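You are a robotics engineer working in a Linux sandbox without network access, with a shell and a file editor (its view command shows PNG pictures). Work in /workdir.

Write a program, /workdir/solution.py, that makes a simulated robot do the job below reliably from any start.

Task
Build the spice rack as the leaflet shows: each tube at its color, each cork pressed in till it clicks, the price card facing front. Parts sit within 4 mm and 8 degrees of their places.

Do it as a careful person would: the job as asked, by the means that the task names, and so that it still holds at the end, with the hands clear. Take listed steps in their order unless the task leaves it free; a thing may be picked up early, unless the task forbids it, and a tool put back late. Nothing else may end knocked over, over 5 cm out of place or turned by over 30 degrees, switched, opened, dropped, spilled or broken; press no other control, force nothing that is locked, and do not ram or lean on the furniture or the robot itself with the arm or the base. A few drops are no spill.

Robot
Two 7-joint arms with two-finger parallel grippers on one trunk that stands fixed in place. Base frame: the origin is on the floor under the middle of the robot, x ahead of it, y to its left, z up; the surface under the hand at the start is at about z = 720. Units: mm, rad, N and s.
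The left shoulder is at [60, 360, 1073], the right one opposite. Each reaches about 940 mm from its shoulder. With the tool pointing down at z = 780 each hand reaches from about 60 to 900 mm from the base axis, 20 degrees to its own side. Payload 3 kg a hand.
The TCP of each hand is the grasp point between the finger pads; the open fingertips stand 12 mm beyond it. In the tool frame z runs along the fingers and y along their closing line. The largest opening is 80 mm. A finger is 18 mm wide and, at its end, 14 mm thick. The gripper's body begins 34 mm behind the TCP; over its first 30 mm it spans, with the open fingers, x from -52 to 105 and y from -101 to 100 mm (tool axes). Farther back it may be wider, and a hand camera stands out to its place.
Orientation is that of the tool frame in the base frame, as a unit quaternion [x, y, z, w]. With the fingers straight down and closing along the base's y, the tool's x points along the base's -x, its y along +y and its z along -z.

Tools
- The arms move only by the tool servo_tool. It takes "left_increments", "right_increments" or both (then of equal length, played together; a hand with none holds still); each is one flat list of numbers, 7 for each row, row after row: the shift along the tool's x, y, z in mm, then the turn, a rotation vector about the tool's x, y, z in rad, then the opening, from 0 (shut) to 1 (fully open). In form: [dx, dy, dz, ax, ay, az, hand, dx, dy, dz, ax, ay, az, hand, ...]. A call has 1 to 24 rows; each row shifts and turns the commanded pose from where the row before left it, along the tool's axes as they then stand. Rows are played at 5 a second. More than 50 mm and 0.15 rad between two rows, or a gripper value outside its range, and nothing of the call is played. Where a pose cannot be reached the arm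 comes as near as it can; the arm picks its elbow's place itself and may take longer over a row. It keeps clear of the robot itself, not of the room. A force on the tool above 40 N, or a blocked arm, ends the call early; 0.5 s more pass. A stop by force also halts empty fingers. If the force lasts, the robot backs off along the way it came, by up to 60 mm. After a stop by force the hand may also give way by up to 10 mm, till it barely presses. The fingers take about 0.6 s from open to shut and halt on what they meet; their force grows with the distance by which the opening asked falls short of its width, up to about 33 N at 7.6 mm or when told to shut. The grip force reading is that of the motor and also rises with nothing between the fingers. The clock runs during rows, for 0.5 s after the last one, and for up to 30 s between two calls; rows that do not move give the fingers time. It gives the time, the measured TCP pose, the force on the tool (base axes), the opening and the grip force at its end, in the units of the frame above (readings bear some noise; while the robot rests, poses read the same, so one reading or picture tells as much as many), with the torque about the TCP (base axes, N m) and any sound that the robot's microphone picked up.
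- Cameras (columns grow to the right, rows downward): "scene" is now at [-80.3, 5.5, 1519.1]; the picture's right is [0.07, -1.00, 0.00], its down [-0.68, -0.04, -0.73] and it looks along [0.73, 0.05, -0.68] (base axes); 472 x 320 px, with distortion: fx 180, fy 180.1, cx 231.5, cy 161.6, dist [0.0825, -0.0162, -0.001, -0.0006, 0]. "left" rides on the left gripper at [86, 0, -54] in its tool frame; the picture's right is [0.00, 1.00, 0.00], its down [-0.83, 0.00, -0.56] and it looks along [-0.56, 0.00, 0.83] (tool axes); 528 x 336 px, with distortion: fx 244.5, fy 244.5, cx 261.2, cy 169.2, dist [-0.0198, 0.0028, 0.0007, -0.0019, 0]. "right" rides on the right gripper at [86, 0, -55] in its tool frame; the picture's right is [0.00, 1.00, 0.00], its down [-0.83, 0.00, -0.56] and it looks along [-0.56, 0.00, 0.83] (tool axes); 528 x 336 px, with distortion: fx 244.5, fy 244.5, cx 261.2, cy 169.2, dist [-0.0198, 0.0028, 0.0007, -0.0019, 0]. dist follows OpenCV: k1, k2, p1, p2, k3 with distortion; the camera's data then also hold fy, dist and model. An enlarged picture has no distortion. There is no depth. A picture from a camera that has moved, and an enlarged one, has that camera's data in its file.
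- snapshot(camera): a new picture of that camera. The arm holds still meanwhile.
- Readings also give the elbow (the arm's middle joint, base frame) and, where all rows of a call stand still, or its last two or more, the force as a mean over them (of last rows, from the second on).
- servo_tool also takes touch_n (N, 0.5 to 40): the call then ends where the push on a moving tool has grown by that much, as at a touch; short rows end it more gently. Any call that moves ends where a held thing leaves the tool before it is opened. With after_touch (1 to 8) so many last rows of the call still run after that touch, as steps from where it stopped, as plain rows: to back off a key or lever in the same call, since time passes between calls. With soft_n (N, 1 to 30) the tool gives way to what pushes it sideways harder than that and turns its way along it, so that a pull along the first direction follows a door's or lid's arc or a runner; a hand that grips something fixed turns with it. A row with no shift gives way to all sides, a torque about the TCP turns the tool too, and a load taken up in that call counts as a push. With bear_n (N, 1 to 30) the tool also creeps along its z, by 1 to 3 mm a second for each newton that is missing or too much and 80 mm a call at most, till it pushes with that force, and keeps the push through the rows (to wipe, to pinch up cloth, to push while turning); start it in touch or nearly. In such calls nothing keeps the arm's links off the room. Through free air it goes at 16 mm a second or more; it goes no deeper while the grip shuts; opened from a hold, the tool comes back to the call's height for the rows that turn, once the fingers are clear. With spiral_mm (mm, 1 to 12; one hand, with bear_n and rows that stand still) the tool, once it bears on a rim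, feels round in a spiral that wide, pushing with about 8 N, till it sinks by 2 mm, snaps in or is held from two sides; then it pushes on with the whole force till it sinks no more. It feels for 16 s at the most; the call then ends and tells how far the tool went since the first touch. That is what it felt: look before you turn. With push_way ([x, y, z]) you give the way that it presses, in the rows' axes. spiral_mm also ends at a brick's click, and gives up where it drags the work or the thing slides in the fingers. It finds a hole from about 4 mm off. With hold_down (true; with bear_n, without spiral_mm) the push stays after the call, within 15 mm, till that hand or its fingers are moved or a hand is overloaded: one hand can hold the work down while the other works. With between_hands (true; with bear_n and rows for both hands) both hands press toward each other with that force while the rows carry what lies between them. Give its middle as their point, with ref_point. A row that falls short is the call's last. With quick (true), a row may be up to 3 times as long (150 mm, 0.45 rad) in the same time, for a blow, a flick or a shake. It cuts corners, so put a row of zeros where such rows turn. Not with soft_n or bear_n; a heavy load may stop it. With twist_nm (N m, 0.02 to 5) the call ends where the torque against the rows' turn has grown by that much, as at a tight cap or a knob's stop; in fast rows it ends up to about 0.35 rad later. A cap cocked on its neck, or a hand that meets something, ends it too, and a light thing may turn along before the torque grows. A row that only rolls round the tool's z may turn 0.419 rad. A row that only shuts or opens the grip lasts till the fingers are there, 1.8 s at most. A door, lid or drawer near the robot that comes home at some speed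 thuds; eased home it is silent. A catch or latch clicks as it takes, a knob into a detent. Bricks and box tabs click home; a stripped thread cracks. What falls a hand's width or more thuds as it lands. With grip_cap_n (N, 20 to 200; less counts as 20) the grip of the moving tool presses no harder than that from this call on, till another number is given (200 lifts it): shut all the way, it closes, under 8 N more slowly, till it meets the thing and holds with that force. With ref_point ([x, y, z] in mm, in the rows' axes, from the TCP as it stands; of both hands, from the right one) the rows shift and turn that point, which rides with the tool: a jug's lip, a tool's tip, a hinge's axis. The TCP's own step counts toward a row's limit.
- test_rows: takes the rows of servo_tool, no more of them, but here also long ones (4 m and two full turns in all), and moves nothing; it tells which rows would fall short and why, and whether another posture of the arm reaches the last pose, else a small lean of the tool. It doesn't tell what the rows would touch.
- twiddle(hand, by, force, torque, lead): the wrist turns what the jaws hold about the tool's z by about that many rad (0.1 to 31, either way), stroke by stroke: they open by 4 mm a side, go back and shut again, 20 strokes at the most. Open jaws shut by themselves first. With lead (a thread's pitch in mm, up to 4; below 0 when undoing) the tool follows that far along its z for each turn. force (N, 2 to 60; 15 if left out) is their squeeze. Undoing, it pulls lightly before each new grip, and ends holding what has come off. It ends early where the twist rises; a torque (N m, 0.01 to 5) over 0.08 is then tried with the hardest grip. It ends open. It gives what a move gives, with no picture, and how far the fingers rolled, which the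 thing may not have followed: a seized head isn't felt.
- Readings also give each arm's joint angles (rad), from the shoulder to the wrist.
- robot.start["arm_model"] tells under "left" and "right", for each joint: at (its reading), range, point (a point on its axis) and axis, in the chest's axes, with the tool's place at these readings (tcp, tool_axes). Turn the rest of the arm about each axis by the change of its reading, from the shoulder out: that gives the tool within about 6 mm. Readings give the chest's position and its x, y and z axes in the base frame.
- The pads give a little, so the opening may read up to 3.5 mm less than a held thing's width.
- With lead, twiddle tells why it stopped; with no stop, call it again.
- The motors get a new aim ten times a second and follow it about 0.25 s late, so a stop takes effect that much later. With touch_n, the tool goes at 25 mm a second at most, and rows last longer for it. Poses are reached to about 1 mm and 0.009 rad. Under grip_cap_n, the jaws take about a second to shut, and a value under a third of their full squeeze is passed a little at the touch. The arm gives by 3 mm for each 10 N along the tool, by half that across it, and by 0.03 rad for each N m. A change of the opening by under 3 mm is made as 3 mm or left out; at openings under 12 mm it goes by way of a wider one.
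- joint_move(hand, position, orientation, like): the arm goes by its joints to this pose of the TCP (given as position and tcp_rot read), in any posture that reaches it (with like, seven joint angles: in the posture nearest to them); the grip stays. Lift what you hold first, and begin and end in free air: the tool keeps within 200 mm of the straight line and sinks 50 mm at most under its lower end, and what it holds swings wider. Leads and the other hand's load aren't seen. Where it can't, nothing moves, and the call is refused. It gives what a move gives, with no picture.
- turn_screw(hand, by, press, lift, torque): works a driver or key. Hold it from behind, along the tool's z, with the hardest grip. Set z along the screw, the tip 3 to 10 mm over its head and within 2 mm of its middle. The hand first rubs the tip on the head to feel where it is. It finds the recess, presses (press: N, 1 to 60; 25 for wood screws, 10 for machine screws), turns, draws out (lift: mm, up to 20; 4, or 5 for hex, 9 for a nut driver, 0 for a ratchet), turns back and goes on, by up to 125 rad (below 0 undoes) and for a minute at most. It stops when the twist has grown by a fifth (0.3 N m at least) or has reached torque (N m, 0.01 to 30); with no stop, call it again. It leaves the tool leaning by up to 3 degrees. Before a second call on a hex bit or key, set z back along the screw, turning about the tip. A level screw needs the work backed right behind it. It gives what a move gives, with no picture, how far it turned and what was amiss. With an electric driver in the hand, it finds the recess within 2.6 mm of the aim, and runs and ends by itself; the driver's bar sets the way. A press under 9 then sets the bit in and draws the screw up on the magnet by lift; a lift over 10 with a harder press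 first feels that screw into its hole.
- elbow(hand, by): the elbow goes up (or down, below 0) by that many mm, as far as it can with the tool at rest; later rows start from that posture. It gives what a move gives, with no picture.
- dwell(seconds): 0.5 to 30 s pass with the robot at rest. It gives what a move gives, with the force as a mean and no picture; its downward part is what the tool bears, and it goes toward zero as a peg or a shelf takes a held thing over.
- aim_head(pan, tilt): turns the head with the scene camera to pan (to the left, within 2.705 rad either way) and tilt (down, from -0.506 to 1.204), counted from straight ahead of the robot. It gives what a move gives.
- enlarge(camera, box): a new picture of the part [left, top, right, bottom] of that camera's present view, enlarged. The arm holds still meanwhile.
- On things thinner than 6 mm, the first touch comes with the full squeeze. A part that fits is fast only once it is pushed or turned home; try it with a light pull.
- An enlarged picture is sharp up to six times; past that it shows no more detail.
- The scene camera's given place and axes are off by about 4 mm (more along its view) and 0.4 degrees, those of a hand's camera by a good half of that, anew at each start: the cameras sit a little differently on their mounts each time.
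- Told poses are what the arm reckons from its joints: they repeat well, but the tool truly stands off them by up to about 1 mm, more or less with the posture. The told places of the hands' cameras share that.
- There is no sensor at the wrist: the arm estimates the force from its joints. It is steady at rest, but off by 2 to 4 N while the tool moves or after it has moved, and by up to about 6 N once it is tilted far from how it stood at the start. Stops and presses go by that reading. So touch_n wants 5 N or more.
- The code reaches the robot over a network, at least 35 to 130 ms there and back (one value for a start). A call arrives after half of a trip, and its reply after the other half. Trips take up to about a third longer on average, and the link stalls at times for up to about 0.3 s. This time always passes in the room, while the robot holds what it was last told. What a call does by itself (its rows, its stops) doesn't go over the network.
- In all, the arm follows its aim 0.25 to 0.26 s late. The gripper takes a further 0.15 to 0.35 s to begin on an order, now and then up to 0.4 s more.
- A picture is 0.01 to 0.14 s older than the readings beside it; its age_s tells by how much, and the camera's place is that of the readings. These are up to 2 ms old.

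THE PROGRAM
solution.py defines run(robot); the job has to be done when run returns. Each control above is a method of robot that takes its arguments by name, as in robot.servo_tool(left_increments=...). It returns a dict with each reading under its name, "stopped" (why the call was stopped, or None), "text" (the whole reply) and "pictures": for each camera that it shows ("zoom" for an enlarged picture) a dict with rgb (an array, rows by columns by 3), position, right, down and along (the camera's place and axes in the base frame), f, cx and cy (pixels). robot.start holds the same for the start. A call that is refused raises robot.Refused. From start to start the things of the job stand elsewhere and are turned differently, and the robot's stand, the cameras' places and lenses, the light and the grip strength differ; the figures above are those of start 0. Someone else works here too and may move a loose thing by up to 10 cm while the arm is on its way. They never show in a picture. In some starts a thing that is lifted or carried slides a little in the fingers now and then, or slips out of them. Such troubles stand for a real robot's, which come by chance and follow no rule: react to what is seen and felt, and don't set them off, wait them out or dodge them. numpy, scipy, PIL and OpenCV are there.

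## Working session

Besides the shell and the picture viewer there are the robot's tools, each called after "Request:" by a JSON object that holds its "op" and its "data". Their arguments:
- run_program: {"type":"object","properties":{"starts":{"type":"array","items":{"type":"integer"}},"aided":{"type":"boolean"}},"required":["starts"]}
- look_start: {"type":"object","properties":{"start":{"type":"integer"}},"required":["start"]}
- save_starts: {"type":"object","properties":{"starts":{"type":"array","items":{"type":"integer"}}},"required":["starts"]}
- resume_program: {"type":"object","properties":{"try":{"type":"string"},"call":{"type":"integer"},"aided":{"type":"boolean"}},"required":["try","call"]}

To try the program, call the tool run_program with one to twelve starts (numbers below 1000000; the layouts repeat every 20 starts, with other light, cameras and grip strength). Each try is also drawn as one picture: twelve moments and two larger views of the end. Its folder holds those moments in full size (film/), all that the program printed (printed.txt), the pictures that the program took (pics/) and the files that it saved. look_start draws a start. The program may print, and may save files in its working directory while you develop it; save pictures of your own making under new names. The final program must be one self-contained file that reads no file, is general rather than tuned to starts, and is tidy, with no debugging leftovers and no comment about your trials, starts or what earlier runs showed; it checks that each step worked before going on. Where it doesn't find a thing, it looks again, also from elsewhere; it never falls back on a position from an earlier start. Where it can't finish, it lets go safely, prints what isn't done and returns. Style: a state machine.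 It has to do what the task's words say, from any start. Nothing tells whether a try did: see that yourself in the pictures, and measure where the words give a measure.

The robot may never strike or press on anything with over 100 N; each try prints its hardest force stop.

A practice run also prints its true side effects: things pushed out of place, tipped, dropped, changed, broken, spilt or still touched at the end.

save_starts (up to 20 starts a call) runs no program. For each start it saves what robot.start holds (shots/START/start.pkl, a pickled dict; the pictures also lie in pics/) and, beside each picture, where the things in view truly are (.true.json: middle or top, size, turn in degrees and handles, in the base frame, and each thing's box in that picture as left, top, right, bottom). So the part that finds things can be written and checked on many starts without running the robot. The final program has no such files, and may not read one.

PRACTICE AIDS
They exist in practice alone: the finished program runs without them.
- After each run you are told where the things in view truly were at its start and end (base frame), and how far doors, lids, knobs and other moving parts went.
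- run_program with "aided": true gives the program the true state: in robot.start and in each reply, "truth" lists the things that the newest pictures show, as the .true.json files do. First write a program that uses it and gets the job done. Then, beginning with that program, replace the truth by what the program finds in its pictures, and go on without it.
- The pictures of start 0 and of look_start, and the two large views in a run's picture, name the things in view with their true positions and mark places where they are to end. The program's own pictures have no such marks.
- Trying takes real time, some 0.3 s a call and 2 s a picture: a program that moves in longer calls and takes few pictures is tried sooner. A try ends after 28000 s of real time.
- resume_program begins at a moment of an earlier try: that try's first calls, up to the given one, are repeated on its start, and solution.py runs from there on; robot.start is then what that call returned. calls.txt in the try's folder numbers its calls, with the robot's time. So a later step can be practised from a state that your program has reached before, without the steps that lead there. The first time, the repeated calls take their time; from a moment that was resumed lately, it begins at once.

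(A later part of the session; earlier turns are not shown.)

View /tmp/a.png

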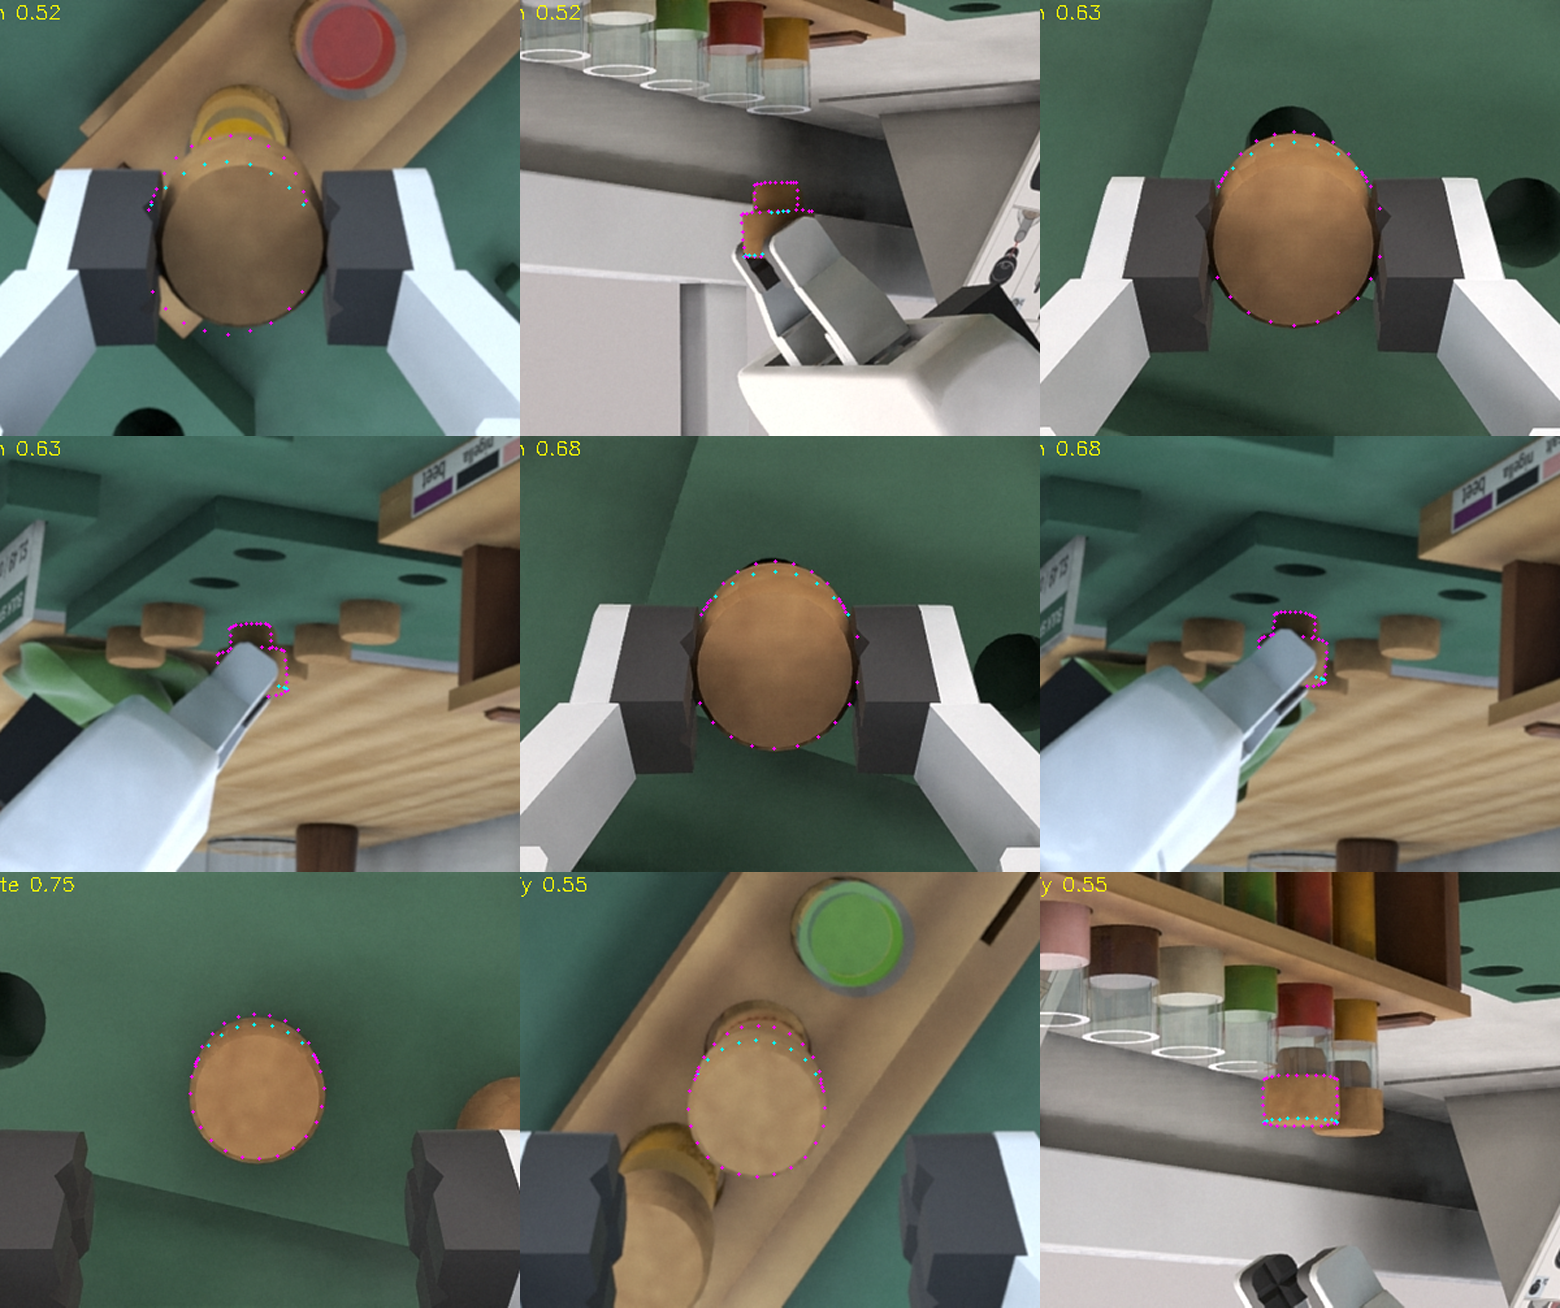

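```bash
cd /workdir; ls; ls src dev runs; cat src/build.sh; cat src/a_geo.py
```

```text
__pycache__
dev
mont.py
pics
runs
shots
solution.py
src
start0
dev:
col.py
e1.py
e2.py
e3.py
e4.py
e5.py
e6.py
e7.py
e8.py
ld.py
leaf.py
lg.sh
lib0.py
m1.pkl
m1.py
m2.py
meas.py
reach.py
sub.py
t1.py
t2.py
t3.py
tv.py

runs:
002_start0
003_start0
004_start0
005_start0
006_start0
007_start0
008_start0
008_start1
009_start0
010_start0
010_start1
010_start2
010_start3
010_start4
010_start5
011_start0
012_start1
012_start6
013_start0
013_start1
013_start2

src:
a_geo.py
b_vis.py
build.sh
c_arm.py
d_job.py
final.py
harness.py
stop_survey.py
cd /workdir/src; cat a_geo.py b_vis.py c_arm.py d_job.py > final.py; cat final.py harness.py $1 > ../solution.py; python3 -m py_compile ../solution.py && wc -l final.py
"""Builds the spice rack in the leaflet's order: ends, rail, tubes, corks, price card.

Every part is found and measured by fitting its outline to the hand cameras' pictures.
While one hand carries a part, the other looks at it from the side, so that a part which
has slid in the fingers is still set in straight.  Lengths are in mm, angles in degrees.
"""
import itertools
from dataclasses import dataclass
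from enum import Enum, auto

import cv2
import numpy as np
from numpy.linalg import inv, norm
from scipy.ndimage import map_coordinates
from scipy.optimize import least_squares, linear_sum_assignment
from scipy.spatial.transform import Rotation

X, Y, Z = np.eye(3)


# ---------------------------------------------------------------- poses (4 x 4 matrices)

def frame(position=(0, 0, 0), axes=np.eye(3)):
    pose = np.eye(4)
    pose[:3, :3], pose[:3, 3] = axes, position
    return pose


def turn(axis, degrees=1.0):
    return frame(axes=Rotation.from_rotvec(np.multiply(axis, degrees), degrees=True).as_matrix())


def moved(pose, step, basis):
    """The pose after a step (shift, then rotation vector) along and about the basis' axes."""
    return basis @ frame(step[:3]) @ turn(step[3:]) @ inv(basis) @ pose


def raised(pose, height):
    return frame(height * Z) @ pose


def place(pose, points):
    return np.asarray(points, float) @ pose[:3, :3].T + pose[:3, 3]


def spot(pose):
    return pose[:3, 3]


def unit(vectors):
    return vectors / np.maximum(norm(vectors, axis=-1, keepdims=True), 1e-9)


def bearing(vector):
    return np.degrees(np.arctan2(vector[1], vector[0]))


def angle_between(a, b):
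    return np.degrees(np.arccos(np.clip(a @ b, -1, 1)))


def rotation_vector(pose):
    return Rotation.from_matrix(pose[:3, :3]).as_rotvec(degrees=True)


def wrapped(degrees, period=360):
    return (degrees + period / 2) % period - period / 2


def attitude(heading, pitch):
    """Fingers down, camera toward the heading; a positive pitch lifts the camera's side."""
    return turn(Z, heading) @ turn(Y, -pitch) @ turn(X, 180)


# ---------------------------------------------------------------- shapes
# An outline is an array of rows: point, direction of the edge, and the way out of the
# shape's colour (zero where the edge is no part of the coloured silhouette).

def line(start, end, outward=(0, 0, 0)):
    start, end = np.asarray(start, float), np.asarray(end, float)
    length = norm(end - start)
    count = int(np.clip(length / 3, 1, 24))
    points = start + np.outer((np.arange(count) + 1) / (count + 1), end - start)
    return np.hstack([points, np.tile([*(end - start) / length, *outward], (count, 1))])


def ring(centre, diameter, count=24):
    angles = np.arange(count) * 2 * np.pi / count
    radial = np.stack([np.cos(angles), np.sin(angles), 0 * angles], axis=1)
    return np.hstack([centre + radial * diameter / 2, np.cross(Z, radial), 0 * radial])


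def oblong(centre, depth, width):
    corners = [np.add(centre, (a * depth / 2, b * width / 2, 0))
               for a, b in ((-1, -1), (1, -1), (1, 1), (-1, 1))]
    return np.vstack([line(corners[i - 1], corners[i]) for i in range(4)])


class Box:
    def __init__(self, centre, size):
        self.centre, self.half = np.array(centre, float), np.array(size, float) / 2

    def contains(self, points, margin=0.0):
        return (abs(points - self.centre) < self.half + margin).all(axis=-1)

    def outline(self, eye):
        rows = []
        for along, first, second in ((X, Y, Z), (Y, Z, X), (Z, X, Y)):
            for a, b in itertools.product((first, -first), (second, -second)):
                middle = self.centre + (a + b) * self.half
                facing = [(eye - middle) @ side > 0 for side in (a, b)]
                if any(facing):
                    outward = 0 * a if all(facing) else b if facing[0] else a
                    rows.append(line(middle - along * self.half, middle + along * self.half, outward))
        return np.vstack(rows) if rows else np.empty((0, 9))


class Cylinder:
    def __init__(self, bottom, top, diameter, clear=False):
        self.centre = Z * (bottom + top) / 2
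        self.half = np.array([diameter, diameter, top - bottom]) / 2
        self.clear = clear

    def contains(self, points, margin=0.0):
        offset = points - self.centre
        return ((norm(offset[..., :2], axis=-1) < self.half[0] + margin)
                & (abs(offset[..., 2]) < self.half[2] + margin))

    def outline(self, eye):
        radius, rows = self.half[0], []
        for cap in (Z, -Z):
            middle = self.centre + cap * self.half
            rim = ring(middle, 2 * radius)
            radial = (rim[:, :3] - middle) / radius
            wall_seen = ((eye - rim[:, :3]) * radial).sum(axis=1) > 0
            cap_seen = (eye - middle) @ cap > 0
            rim[:, 6:] = (radial if cap_seen else cap) * (wall_seen != cap_seen)[:, None]
            rows.append(rim[wall_seen | cap_seen])
        distance = norm(eye[:2])
        if distance > radius:
            for side in (-1, 1):
                radial = turn(Z, bearing(eye) + side * np.degrees(np.arccos(radius / distance)))[:3, 0]
                middle = self.centre + radius * radial
                rows.append(line(middle - Z * self.half, middle + Z * self.half, radial))
        rows = np.vstack(rows)
        rows[:, 6:] *= not self.clear
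        return rows


class Shape:
    """Solids, the edges of holes in their top, and core points that show the shape's colour."""

    def __init__(self, solids, marks=(), core=()):
        self.solids, self.marks, self.core = solids, list(marks), np.array(core, float)
        self.low = np.min([s.centre - s.half for s in solids], axis=0)
        self.high = np.max([s.centre + s.half for s in solids], axis=0)
        self.radius = norm(np.maximum(-self.low, self.high))

    def contains(self, points, margin=0.0):
        return np.any([solid.contains(points, margin) for solid in self.solids], axis=0)

    def hides(self, points, eye):
        rays = unit(eye - points)
        nearest = -(points * rays).sum(axis=1)
        close = (norm(points + nearest[:, None] * rays, axis=1) < self.radius) & (nearest > -self.radius)
        hidden = np.zeros(len(points), bool)
        if close.any():
            steps = np.maximum(nearest[close, None] + np.linspace(-1, 1, 60) * self.radius, 1.0)
            samples = points[close, None] + steps[..., None] * rays[close, None]
            hidden[close] = self.contains(samples, -0.3).any(axis=1)
        return hidden

    def outline(self, eye):
        rows = np.vstack([solid.outline(eye) for solid in self.solids]
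                         + [mark for mark in self.marks if eye[2] > mark[0, 2]])
        rows = rows[~self.hides(rows[:, :3], eye)]
        beyond = rows[:, :3] + rows[:, 6:]
        rows[self.contains(beyond, 0.1) | self.hides(beyond, eye), 6:] = 0
        return rows


def hand_shape(gap):
    fingers = [Box((0, side * (gap / 2 + out), z), (19, thick, length))
               for side in (-1, 1) for out, thick, z, length in ((7, 15, 1.5, 22), (20, 14, -22, 26))]
    return Shape(fingers + [Box((0, 0, -47), (38, 204, 26)), Box((0, 0, -90), (62, 204, 60)),
                            Box((-42, 0, -55), (20, 40, 42))])


HOLES = 34.0 * (3.5 - np.arange(8))
END_SLOTS = (-152.0, 152.0)
ROW, CARD_SLOT = 12.0, -30.0

BASE = Shape([Box((0, 0, 0), (86, 332, 18))],
             [ring((ROW, y, 9), 23.5, 12) for y in HOLES]
             + [oblong((ROW, y, 9), 31.5, 13.3) for y in END_SLOTS] + [oblong((CARD_SLOT, 0, 9), 4.2, 62)],
             [(x, y, 9) for x in (-36, -12, 36) for y in (-158, -100, -50, 50, 100, 158)])
RAIL = Shape([Box((0, 0, 0), (52, 332, 8))],
             [ring((0, y, 4), 23.8, 12) for y in HOLES] + [oblong((0, y, 4), 32, 13.5) for y in END_SLOTS],
             [(x, y, 4) for x in (-20, 20) for y in (-160, -100, -35, 35, 100, 160)])
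END = Shape([Box((0, 0, 0), (52, 12, 50)), Box((0, 0, 30.5), (30, 12, 11)), Box((0, 0, -30.5), (30, 12, 11))],
            core=[(x, 0, z) for x in (-21, 0, 21) for z in (0, 21)])
TUBE = Shape([Cylinder(-50, 35, 22), Cylinder(35, 50, 22, clear=True)], [ring(50 * Z, 17.5)],
             [(x, y, 34) for x in (-3, 3) for y in (-3, 3)])
CORK = Shape([Cylinder(-2, 12, 24), Cylinder(-12, -2, 14.5)],
             core=[(x, y, 8) for x in (-6, 6) for y in (-6, 6)])
CARD = Shape([Box((0, 0, 0), (3, 60, 50))], core=[(0, y, z) for y in (-26, 0, 26) for z in (-5, 24.5)])

# Colours: log(red / green), log(blue / green) and log brightness, all less the green board's.
WOOD, WALNUT, WHITE = (0.58, -0.17, 0.45), (0.66, -0.05, 0.0), (0.34, 0.14, 0.5)
SPICES = {"yellow": (0.66, -1.2, -0.1), "red": (1.3, -0.14, -0.45), "green": (0.0, -0.85, -0.25),
          "cream": (0.37, -0.02, 0.5), "brown": (0.7, -0.06, -0.5), "pink": (0.58, 0.13, 0.5),
          "black": (0.24, 0.15, -0.65), "purple": (0.87, 0.6, -0.3)}
```

```bash
cd /workdir; cat src/b_vis.py
```

```text
# ---------------------------------------------------------------- seeing

@dataclass
class Camera:
    """What has been learnt of one hand's camera: its mounting error and the board's colour in it."""
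    correction: np.ndarray
    board: np.ndarray = None


class View:
    """One undistorted picture, with the things that may hide a part in it."""
    DIRECTIONS = 8

    def __init__(self, picture, camera, blockers=()):
        axes = np.array([picture[key] for key in ("right", "down", "along")], float).T
        self.told = frame(picture["position"], Rotation.from_matrix(axes).as_matrix())
        self.camera, self.blockers = camera, list(blockers)
        self.focal, self.centre = picture["f"], np.array([picture["cx"], picture["cy"]], float)
        rgb = np.asarray(picture["rgb"], np.float32)[..., :3]
        self.size = np.array(rgb.shape[1::-1])
        self.tone = 100 * np.log(cv2.GaussianBlur(rgb, (0, 0), 0.8) + 20)
        red, green, blue = cv2.split(np.log(cv2.GaussianBlur(rgb, (0, 0), 1.0) + 6))
        self.colours = np.dstack([red - green, blue - green, (red + green + blue) / 3])
        self.cache = {}

    @property
    def pose(self):
        return self.told @ self.camera.correction

    def project(self, points):
        local = place(inv(self.pose), points)
        return self.centre + self.focal * local[..., :2] / np.maximum(local[..., 2:], 1.0)

    def pixel_size(self, point):
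        return max(place(inv(self.pose), point)[2], 30.0) / self.focal

    def on_plane(self, pixels, height):
        rays = np.column_stack([(pixels - self.centre) / self.focal, np.ones(len(pixels))]) @ self.pose[:3, :3].T
        return spot(self.pose) + rays * (height - spot(self.pose)[2]) / np.minimum(rays[:, 2:], -0.05)

    def sees(self, points, others=()):
        pixels = self.project(points)
        seen = ((pixels > 3) & (pixels < self.size - 4)).all(axis=1)
        for shape, pose in [*self.blockers, *others]:
            back = inv(pose)
            seen[seen] = ~shape.hides(place(back, points[seen]), place(back, spot(self.pose)))
        return seen

    def sample(self, image, pixels, *layer):
        column, row = np.moveaxis(np.clip(np.rint(pixels), 0, self.size - 1).astype(np.intp), -1, 0)
        return image[(row, column, *layer)]

    def board_pixels(self):
        red, blue = self.colours[..., 0], self.colours[..., 1]
        return (red < -0.17) & (blue > -0.38) & (blue < 0.05) & (self.colours[..., 2] > 3.5)

    def colour_at(self, points):
        return np.median(self.sample(self.colours, self.project(points)), axis=0) - self.camera.board

    def likeness(self, colour):
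        """Per pixel, 0 to 1: how like the colour it is; with no colour, how unlike the board."""
        if colour not in self.cache:
            hue = np.array(colour or (0, 0))[:2]
            distance = norm(self.colours[..., :2] - self.camera.board[:2] - hue, axis=2)
            like = 1 / (1 + (distance / max(0.15, 0.3 * norm(hue - WHITE[:2]))) ** 4)
            self.cache[colour] = (like if colour else 1 - like).astype(np.float32)
        return self.cache[colour]

    def edge_maps(self, tolerance):
        """Per pixel and direction, 0 to 1: the strength of an edge within so many pixels."""
        tolerance = int(np.clip(round(tolerance), 0, 10))
        if tolerance not in self.cache:
            blur = 0.5 + 0.2 * tolerance
            tone = cv2.GaussianBlur(self.tone, (0, 0), blur)
            dx, dy = (cv2.Sobel(tone, cv2.CV_32F, *order) * (1 + blur) / 12 for order in ((1, 0), (0, 1)))
            angles = np.arange(self.DIRECTIONS) * np.pi / self.DIRECTIONS
            slopes = np.dstack([norm(dx * np.cos(a) + dy * np.sin(a), axis=2) for a in angles])
            excess = np.maximum(slopes - 2 * np.roll(slopes, self.DIRECTIONS // 2, axis=2) - 1, 0)
            strength = (excess / (excess + 5)).astype(np.float32)
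            disc = cv2.getStructuringElement(cv2.MORPH_ELLIPSE, (2 * tolerance + 1,) * 2)
            self.cache[tolerance] = cv2.GaussianBlur(cv2.dilate(strength, disc), (0, 0), blur)
        return self.cache[tolerance]

    def outline(self, shape, pose, floor=-np.inf, others=()):
        rows = shape.outline(place(inv(pose), spot(self.pose)))
        points = place(pose, rows[:, :3])
        return rows[self.sees(points, others) & (points[:, 2] > floor)]

    def trace(self, outline, pose):
        """The outline in the picture: its pixels, their normals, and which way is out (1, -1 or 0)."""
        pixels = self.project(place(pose, outline[:, :3]))
        along = unit(self.project(place(pose, outline[:, :3] + 0.1 * outline[:, 3:6])) - pixels)
        normals = along[:, ::-1] * (1, -1)
        outward = self.project(place(pose, outline[:, :3] + outline[:, 6:])) - pixels
        return pixels, normals, np.sign(np.round((outward * normals).sum(axis=1), 6))

    def agreement(self, outline, colour, pose, shifts, tolerance):
        """For each shift of the pose, the outline's summed support by edges and colour."""
        _, normals, outward = self.trace(outline, pose)
        pixels = self.project(place(pose, outline[:, :3]) + shifts[:, None])
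        scale = self.pixel_size(spot(pose))
        layer = np.rint(np.arctan2(normals[:, 1], normals[:, 0]) * self.DIRECTIONS / np.pi).astype(int)
        edges = self.sample(self.edge_maps(tolerance / scale), pixels, layer % self.DIRECTIONS)
        rim = outward != 0
        across = (normals * outward[:, None])[rim] * max((tolerance + 0.8) / scale, 2)
        like = self.likeness(colour)
        contrast = self.sample(like, pixels[:, rim] - across) - self.sample(like, pixels[:, rim] + across)
        return edges.sum(axis=1) + 0.5 * contrast.sum(axis=1)

    def edges(self, outline, pose, reach):
        """Outline points with an edge within reach, and for each the plane from the lens through it."""
        pixels, normals, _ = self.trace(outline, pose)
        span = max(reach / self.pixel_size(spot(pose)), 1.5)
        offsets = np.arange(-np.ceil(span) - 1.5, np.ceil(span) + 1.6, 0.5)
        probes = pixels[:, None] + offsets[:, None] * normals[:, None]
        along = normals[:, None, ::-1] * (1, -1)
        profile = np.stack([np.mean([map_coordinates(self.tone[..., channel], (probes + k * along).T[::-1],
                                                     order=1, mode="nearest").T for k in (-1.5, 0, 1.5)], axis=0)
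                            for channel in range(3)], axis=-1)
        slope, offsets = norm(profile[:, 2:] - profile[:, :-2], axis=2), offsets[1:-1]
        before, here, after = slope[:, :-2], slope[:, 1:-1], slope[:, 2:]
        peaks = here * (here >= before) * (here > after) / (1 + (offsets[1:-1] / span) ** 2)
        best = np.arange(len(pixels)), peaks.argmax(axis=1)
        bend = np.minimum(before[best] - 2 * here[best] + after[best], -1e-6)
        offset = offsets[1:-1][best[1]] + 0.25 * np.clip((before[best] - after[best]) / bend, -2, 2)
        found = peaks[best] > 2.5
        pixels = pixels + offset[:, None] * normals
        planes = np.column_stack([normals, -((pixels - self.centre) * normals).sum(axis=1) / self.focal])
        return outline[found, :3], unit(planes[found])

    def misfit(self, pose, points, planes, scale=0.3):
        """The distances of the points from their planes, those beyond the scale counted lightly."""
        scale = max(scale, 0.5 * self.pixel_size(spot(pose)))
        distance = (place(inv(self.pose) @ pose, points) * planes).sum(axis=1) / scale
        return 0.4 * np.sign(distance) * np.sqrt(np.log1p(distance ** 2))


@dataclass
class Fit:
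    pose: np.ndarray
    score: float


class Matcher:
    """Fits a shape of one colour to some views; the floor and the other shapes may hide some of it."""

    def __init__(self, shape, colour, views, floor=-np.inf, others=()):
        self.shape, self.colour, self.views = shape, colour, views
        self.floor, self.others = floor, others

    def outlines(self, pose):
        pairs = [(view, view.outline(self.shape, pose, self.floor, self.others)) for view in self.views]
        return [(view, outline) for view, outline in pairs if len(outline) > 8]

    def scores(self, outlines, pose, shifts, tolerance):
        total = sum(view.agreement(outline, self.colour, pose, shifts, tolerance) for view, outline in outlines)
        return total / (20 + sum(len(outline) for _, outline in outlines)) * np.ones(len(shifts))

    def score(self, pose):
        return self.scores(self.outlines(pose), pose, np.zeros((1, 3)), 0.4)[0]

    def guesses(self, pose, basis, spans, count, grid=2.0):
        """The best few poses of a grid that spans so far along and about the basis' axes."""
        lever = self.shape.radius + norm(spot(pose) - spot(basis))
        steps = [grid] * 3 + [np.degrees(1.3 * grid / lever)] * 3
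        ranges = [step * np.arange(-(span // step), span // step + 1) for span, step in zip(spans, steps)]
        shifts = np.array(list(itertools.product(*ranges[:3]))) @ basis[:3, :3].T
        outlines = [(view, rows[::1 + len(rows) // 160]) for view, rows in self.outlines(pose)]
        poses = [moved(pose, (0, 0, 0, *spin), basis) for spin in itertools.product(*ranges[3:])]
        scores = np.array([self.scores(outlines, turned, shifts, grid / 2) for turned in poses])
        corners = np.array([self.shape.low, self.shape.high])
        best = []
        for index in np.argsort(-scores, axis=None)[:300]:
            guess = frame(shifts[index % len(shifts)]) @ poses[index // len(shifts)]
            if all(abs(place(guess, corners) - place(other, corners)).max() > 1.6 * grid for other in best):
                best.append(guess)
            if len(best) == count:
                break
        return best

    def refine(self, start, basis, slack):
        """Draws the outline onto the edges; slack is how far it may well move along and about each axis."""
        pose, step, slack = start, np.zeros(6), np.array(slack, float)
        for reach in (2.0, 1.2, 0.8):
            seen = [(view, view.edges(outline, pose, reach)) for view, outline in self.outlines(pose)]

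            def errors(values):
                trial = moved(start, values * slack, basis)
                return np.concatenate([view.misfit(trial, *edges) for view, edges in seen] + [values])

            step = least_squares(errors, step, method="lm", xtol=1e-3, ftol=1e-3).x
            pose = moved(start, step * slack, basis)
        return Fit(pose, self.score(pose))

    def fit(self, pose, spans, slack, basis=None, count=3, grid=2.0):
        basis = frame(spot(pose)) if basis is None else basis
        fits = [self.refine(guess, basis, slack) for guess in self.guesses(pose, basis, spans, count, grid)]
        return max(fits, key=lambda fit: fit.score)

    def seeds(self, points, rests, count):
        """The likeliest poses among the shape's rests set at these points, by colour and top edges."""
        middle = np.mean(place(rests[0], self.shape.core), axis=0)
        looks = [(view, view.sees(points + middle, self.others)) for view in self.views]
        witnesses = sum(seen.astype(float) for _, seen in looks) + 0.05
        found = []
        for rest in rests:
            core, share = place(rest, self.shape.core), np.zeros(len(points))
            for view, seen in looks:
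                share[seen] += view.sample(view.likeness(self.colour), view.project(points[seen, None] + core)).mean(axis=1)
            likely, merit = share > 0.6 * witnesses, np.zeros(len(points))
            top = self.shape.outline(place(inv(rest), 2000 * Z))
            for view, seen in looks:
                if (likely & seen).any():
                    origin = points[likely & seen].mean(axis=0)
                    merit[likely & seen] += view.agreement(top, self.colour, frame(origin) @ rest,
                                                           points[likely & seen] - origin, 2.5) / len(top)
            found += [(merit[i] / (witnesses[i] + 0.2), frame(points[i]) @ rest) for i in np.flatnonzero(likely)]
        seeds = []
        for _, seed in sorted(found, key=lambda pair: -pair[0]):
            if len(seeds) < count and all(norm(spot(seed) - spot(other)) > 11 for other in seeds):
                seeds.append(seed)
        return seeds


def calibrate(views, base):
    """Solves for the base's pose and the cameras' mounting errors from views of the base."""
    sightings = []
    for view in views:
        fit = Matcher(BASE, WOOD, [view]).fit(base, (10, 10, 0, 0, 0, 1), (5, 5, 3, 0.5, 0.5, 1), count=1)
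        if fit.score > 0.3:
            sightings.append((view, view.edges(view.outline(BASE, fit.pose), fit.pose, 0.8)))
    cameras = list({id(view.camera): view.camera for view, _ in sightings}.values())

    def apply(values):
        for camera, error in zip(cameras, values[6:].reshape(-1, 6)):
            camera.correction = frame(2.0 * error[:3]) @ turn(0.25 * error[3:])
        return moved(base, values[:6] * (10, 10, 10, 0.05, 0.05, 2), frame(spot(base)))

    def errors(values):
        pose = apply(values)
        return np.concatenate([view.misfit(pose, *edges, 0.8) for view, edges in sightings] + [values])

    return apply(least_squares(errors, np.zeros(6 + 6 * len(cameras)), method="lm").x), len(sightings)


def name_colours(colours):
    """Gives each of the colours a different spice's name."""
    differences = np.array(colours)[:, None] - np.array(list(SPICES.values()))
    differences[..., 2] -= np.median(np.array(colours)[:, 2]) - np.median([c[2] for c in SPICES.values()])
    _, order = linear_sum_assignment(norm(differences * (1, 1, 0.5), axis=2))
    return [list(SPICES)[index] for index in order]
```

```bash
cd /workdir; cat src/c_arm.py; cat src/harness.py
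```

```text
# ---------------------------------------------------------------- moving

class Trouble(Exception):
    """A move was refused, stopped or fell short."""


class Link:
    """The robot's controls and their newest readings."""

    def __init__(self, robot):
        self.robot, self.readings = robot, robot.start

    def move(self, **arguments):
        try:
            self.readings = self.robot.servo_tool(**arguments)
        except self.robot.Refused as refusal:
            raise Trouble(str(refusal)) from refusal
        return self.readings

    def picture(self, side, box):
        reply = self.robot.enlarge(camera=side, box=box)
        self.readings = {**self.readings, **reply}
        return reply["pictures"]["zoom"]


class Arm:
    ROWS, ROW_TURN, FULL_GAP = 24, 8.0, 80.0
    PAUSE = [[0] * 6] * 2
    WRIST, WRIST_OFFSET, STRETCH = 207.0, 88.0, 719.0

    def __init__(self, link, side):
        self.link, self.side = link, side
        self.sign = 1 if side == "left" else -1
        start = link.readings
        self.shoulder = np.add(start["chest position"], start["arm_model"][side]["point"][0])
        self.camera = Camera(np.eye(4))
        self.lens = View(start["pictures"][side], Camera(np.eye(4)))
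        self.mount = inv(self.pose) @ self.lens.told
        self.aim, self.opening = self.pose, self.FULL_GAP
        self.heard = ""

    @property
    def pose(self):
        readings = self.link.readings
        return frame(readings[self.side + "_position"], Rotation.from_quat(readings[self.side + "_tcp_rot"]).as_matrix())

    @property
    def gap(self):
        return self.link.readings[self.side + "_finger_gap"]

    def bearing_to(self, point):
        return bearing(point - self.shoulder)

    def spare_reach(self, pose):
        """How much farther the arm could stretch at this pose."""
        fingers = pose[:3, 2]
        wrist = spot(pose) - self.WRIST * fingers - self.shoulder
        return self.STRETCH - np.hypot(wrist @ fingers, norm(np.cross(wrist, fingers)) - self.WRIST_OFFSET)

    def coordinates(self, pose):
        """Position, lean from the vertical and twist about it, the twist wound within the wrist's range."""
        lean = unit(np.cross(-Z, pose[:3, 2])) * angle_between(-Z, pose[:3, 2])
        twist = bearing(-(turn(-lean) @ pose)[:3, 0])
        middle = self.bearing_to(spot(pose)) - 55 * self.sign
        return np.array([*spot(pose), *lean, middle + wrapped(twist - middle)])

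    def rows_to(self, target, step):
        start, end = self.coordinates(self.aim), self.coordinates(target)
        change = end - start
        count = int(max(norm(change[:3]) / step, (norm(change[3:6]) + abs(change[6])) / self.ROW_TURN)) + 1
        poses = [frame(c[:3]) @ turn(c[3:6]) @ attitude(c[6] + 180, 0) for c in np.linspace(start, end, count + 1)]
        steps = [inv(before) @ after for before, after in zip(poses, poses[1:])]
        return [[*spot(s), *np.radians(rotation_vector(s))] for s in steps]

    def play(self, rows, **options):
        """Plays rows of increments; tells whether something stopped them."""
        self.heard = ""
        for first in range(0, len(rows), self.ROWS):
            flat = [float(v) for row in rows[first:first + self.ROWS] for v in (*row, self.opening / self.FULL_GAP)]
            reply = self.link.move(**{self.side + "_increments": flat}, **options)
            self.heard += " ".join(text for text in reply["text"].splitlines() if text.startswith("heard"))
            if reply["stopped"]:
                return True
        return False

    def reckon(self, target):
        """Updates the estimate of the commanded pose; tells whether the tool is at the target."""
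        error = inv(target) @ self.pose
        arrived = norm(spot(error)) < 3 and norm(rotation_vector(error)) < 2
        self.aim = target @ frame(0.4 * spot(error)) @ turn(0.4 * rotation_vector(error)) if arrived else self.pose
        return arrived

    def go(self, target, step=45.0, exact=True):
        for _ in range(2):
            stopped = self.play(self.rows_to(target, step) + self.PAUSE)
            arrived = self.reckon(target)
            if stopped:
                raise Trouble(self.link.readings["stopped"])
            if arrived or (not exact and norm(spot(self.pose) - spot(target)) < 20):
                return
        raise Trouble(f"the {self.side} hand does not reach {np.round(spot(target))}")

    def settle(self, target, point):
        """Goes to the target and trims till the point, which rides with the tool, is there as well."""
        self.go(target, 12.0)
        for _ in range(3):
            miss = point - place(self.pose @ inv(target), point)
            if norm(miss[:2]) < 0.35:
                break
            self.aim = frame(miss) @ self.aim
            self.play([[*miss @ self.pose[:3, :3], 0, 0, 0]])

    def feel(self, shift, force, step=3.0):
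        """Moves by the shift till the push has grown by the force; tells whether it did."""
        target = frame(shift) @ self.aim
        touched = self.play(self.rows_to(target, step), touch_n=force)
        self.aim = frame(spot(self.pose), target[:3, :3]) if touched else target
        return touched

    def grip(self, opening, **options):
        self.opening = opening
        self.play(self.PAUSE, **options)

    def travel(self, target, height):
        """Up to the height, across, and down to the target."""
        here = self.aim
        if norm(spot(target)[:2] - spot(here)[:2]) > 20:
            if spot(here)[2] < height - 5:
                self.go(raised(here, height - spot(here)[2]), exact=False)
            if spot(target)[2] < height - 5:
                self.go(raised(target, height - spot(target)[2]), exact=False)
        self.go(target)

    def box_around(self, point, span):
        """The part of the camera's picture that shows so many mm around the point."""
        self.lens.told = self.pose @ self.mount
        size = self.lens.size
        half = size / 2 * np.clip(span / self.lens.pixel_size(point) / size[1], 1 / 6, 1)
        middle = np.clip(self.lens.project(point), half, size - half)
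        return [int(round(value)) for value in (*middle - half, *middle + half)]




# ======== practice harness (not part of the final program)
import pickle as _pk, time as _tm, traceback as _tb
np.set_printoptions(precision=1, suppress=True, linewidth=220)
_LOG = open("log.txt", "w"); _PICS = []; _G = {}
def _log(*a):
    print(*a, file=_LOG, flush=True)
def _truth(reply):
    t = reply.get("truth")
    if t is not None: _G["truth"] = t if not isinstance(t, dict) else t["things"]
def _near(name, p):
    name = {"end": "rack end"}.get(name, name)
    c = [t for t in _G.get("truth", []) if name in t["name"]]
    if not c: return None
    t = min(c, key=lambda t: norm(np.array(t["centre"]) - p))
    return t
def _tr(name, p):
    t = _near(name, p)
    return "" if t is None else f"true {t['centre']} yaw {t['yaw']} tilt {t['tilt']} err {p - np.array(t['centre'])}"
class _Spy:
    def __init__(s, r): s.r = r; s.start = r.start; s.Refused = r.Refused; s.n = 0
    def __getattr__(s, name):
        def call(**k):
            rep = getattr(s.r, name)(**k); s.n += 1; _truth(rep)
            if name == "servo_tool":
                side = "left" if "left_increments" in k else "right"
                extra = [l[:200] for l in rep["text"].split("\n") if not l.startswith(("left", "right", "chest", "head", "clock", "truth"))]
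                opts = {a: b for a, b in k.items() if "increments" not in a}
                if extra or opts:
                    _log(f"    #{s.n} t{rep['clock']:.0f} {side[0]} {opts} {rep[side + '_position']} F{rep[side + '_ft_force']} gap {rep[side + '_finger_gap']} {extra}")
            return rep
        return call
_look = Builder.look
def _look2(self, arm, *a, **k):
    pic = {}
    orig = self.link.picture
    def grab(*b):
        p = orig(*b); pic.update(p); return p
    self.link.picture = grab
    v = _look(self, arm, *a, **k); self.link.picture = orig
    v.index = len(_PICS)
    pic["jpg"] = cv2.imencode(".png", np.asarray(pic.pop("rgb"))[..., ::-1])[1]
    pic.update(side=arm.side, hands=[(e.gap, e.pose) for e in self.arms], truth=_G.get("truth"), state=_G.get("state"))
    _PICS.append(pic)
    return v
Builder.look = _look2
_FITS = []
_fit = Matcher.fit
def _fit2(self, pose, spans, slack, basis=None, **k):
    t = _tm.time(); f = _fit(self, pose, spans, slack, basis, **k)
    shape = [n for n in ("BASE", "RAIL", "END", "TUBE", "CORK", "CARD") if globals()[n] is self.shape][0]
    names = {id(globals()[n]): n for n in ("BASE", "RAIL", "END", "TUBE", "CORK", "CARD")}
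    job = _G["b"].job
    name = job.part.name if job else "none"
    _FITS.append(dict(state=_G.get("state"), shape=shape, name=name, colour=self.colour, views=[v.index for v in self.views], floor=self.floor, others=[(names[id(s)], p) for s, p in self.others],
                      pose=pose, spans=spans, slack=slack, basis=basis, k=k, out=f.pose, score=f.score, truth=_near(name, spot(f.pose))))
    d = inv(pose if basis is None else basis) @ f.pose @ inv(pose) @ (pose if basis is None else basis)
    _log(f"  fit{len(_FITS) - 1} {shape} v{[v.index for v in self.views]} s={f.score:.2f} at {spot(f.pose)} d {spot(d)} {rotation_vector(d)} {_tr(name, spot(f.pose))} {_tm.time() - t:.1f}s")
    return f
Matcher.fit = _fit2
def _wrap(name):
    f = getattr(Builder, name)
    def g(self):
        _G["state"] = name; _G["b"] = self
        j = self.job
        if name in ("locate",): _log(f"== {j.part.name} {j.arm.side} -> {spot(j.seat)} call {self.link.robot.n} t{self.link.readings['clock']:.0f}")
        try: r = f(self)
        except Trouble as e:
            _log("  TROUBLE", name, e, "call", self.link.robot.n); raise
        if name == "survey":
            _log("base", None if self.base is None else (spot(self.base), np.round(rotation_vector(self.base), 2).tolist()), [(np.round(spot(a.camera.correction), 2).tolist(), np.round(rotation_vector(a.camera.correction), 2).tolist()) for a in self.arms])
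            for p in self.parts: _log("  part", p.name, spot(p.pose), rotation_vector(p.pose))
            _log("  places", [(p.name, round(spot(p.pose)[1])) for p in self.places])
        if name in ("insert", "press"): _log(f"  {name} -> {r.name} short {self.short_of_seat():.1f} {_tr(j.part.name, spot(j.arm.pose @ j.hold))}")
        if name in ("search", "recover", "inspect"): _log(f"  {name} -> {r and r.name} call {self.link.robot.n}")
        return r
    setattr(Builder, name, g)
for _s in State: _wrap(_s.name.lower())
def run(robot):
    b = Builder(_Spy(robot))
    try: b.run()
    except Exception: print(_tb.format_exc()[-900:]); _log(_tb.format_exc())
    _log("end", b.link.readings["clock"], "calls", b.link.robot.n)
    _pk.dump(dict(pics=_PICS, fits=_FITS, cams={a.side: (a.camera.correction, a.camera.board) for a in b.arms}, base=b.base), open("data.pkl", "wb"))
```

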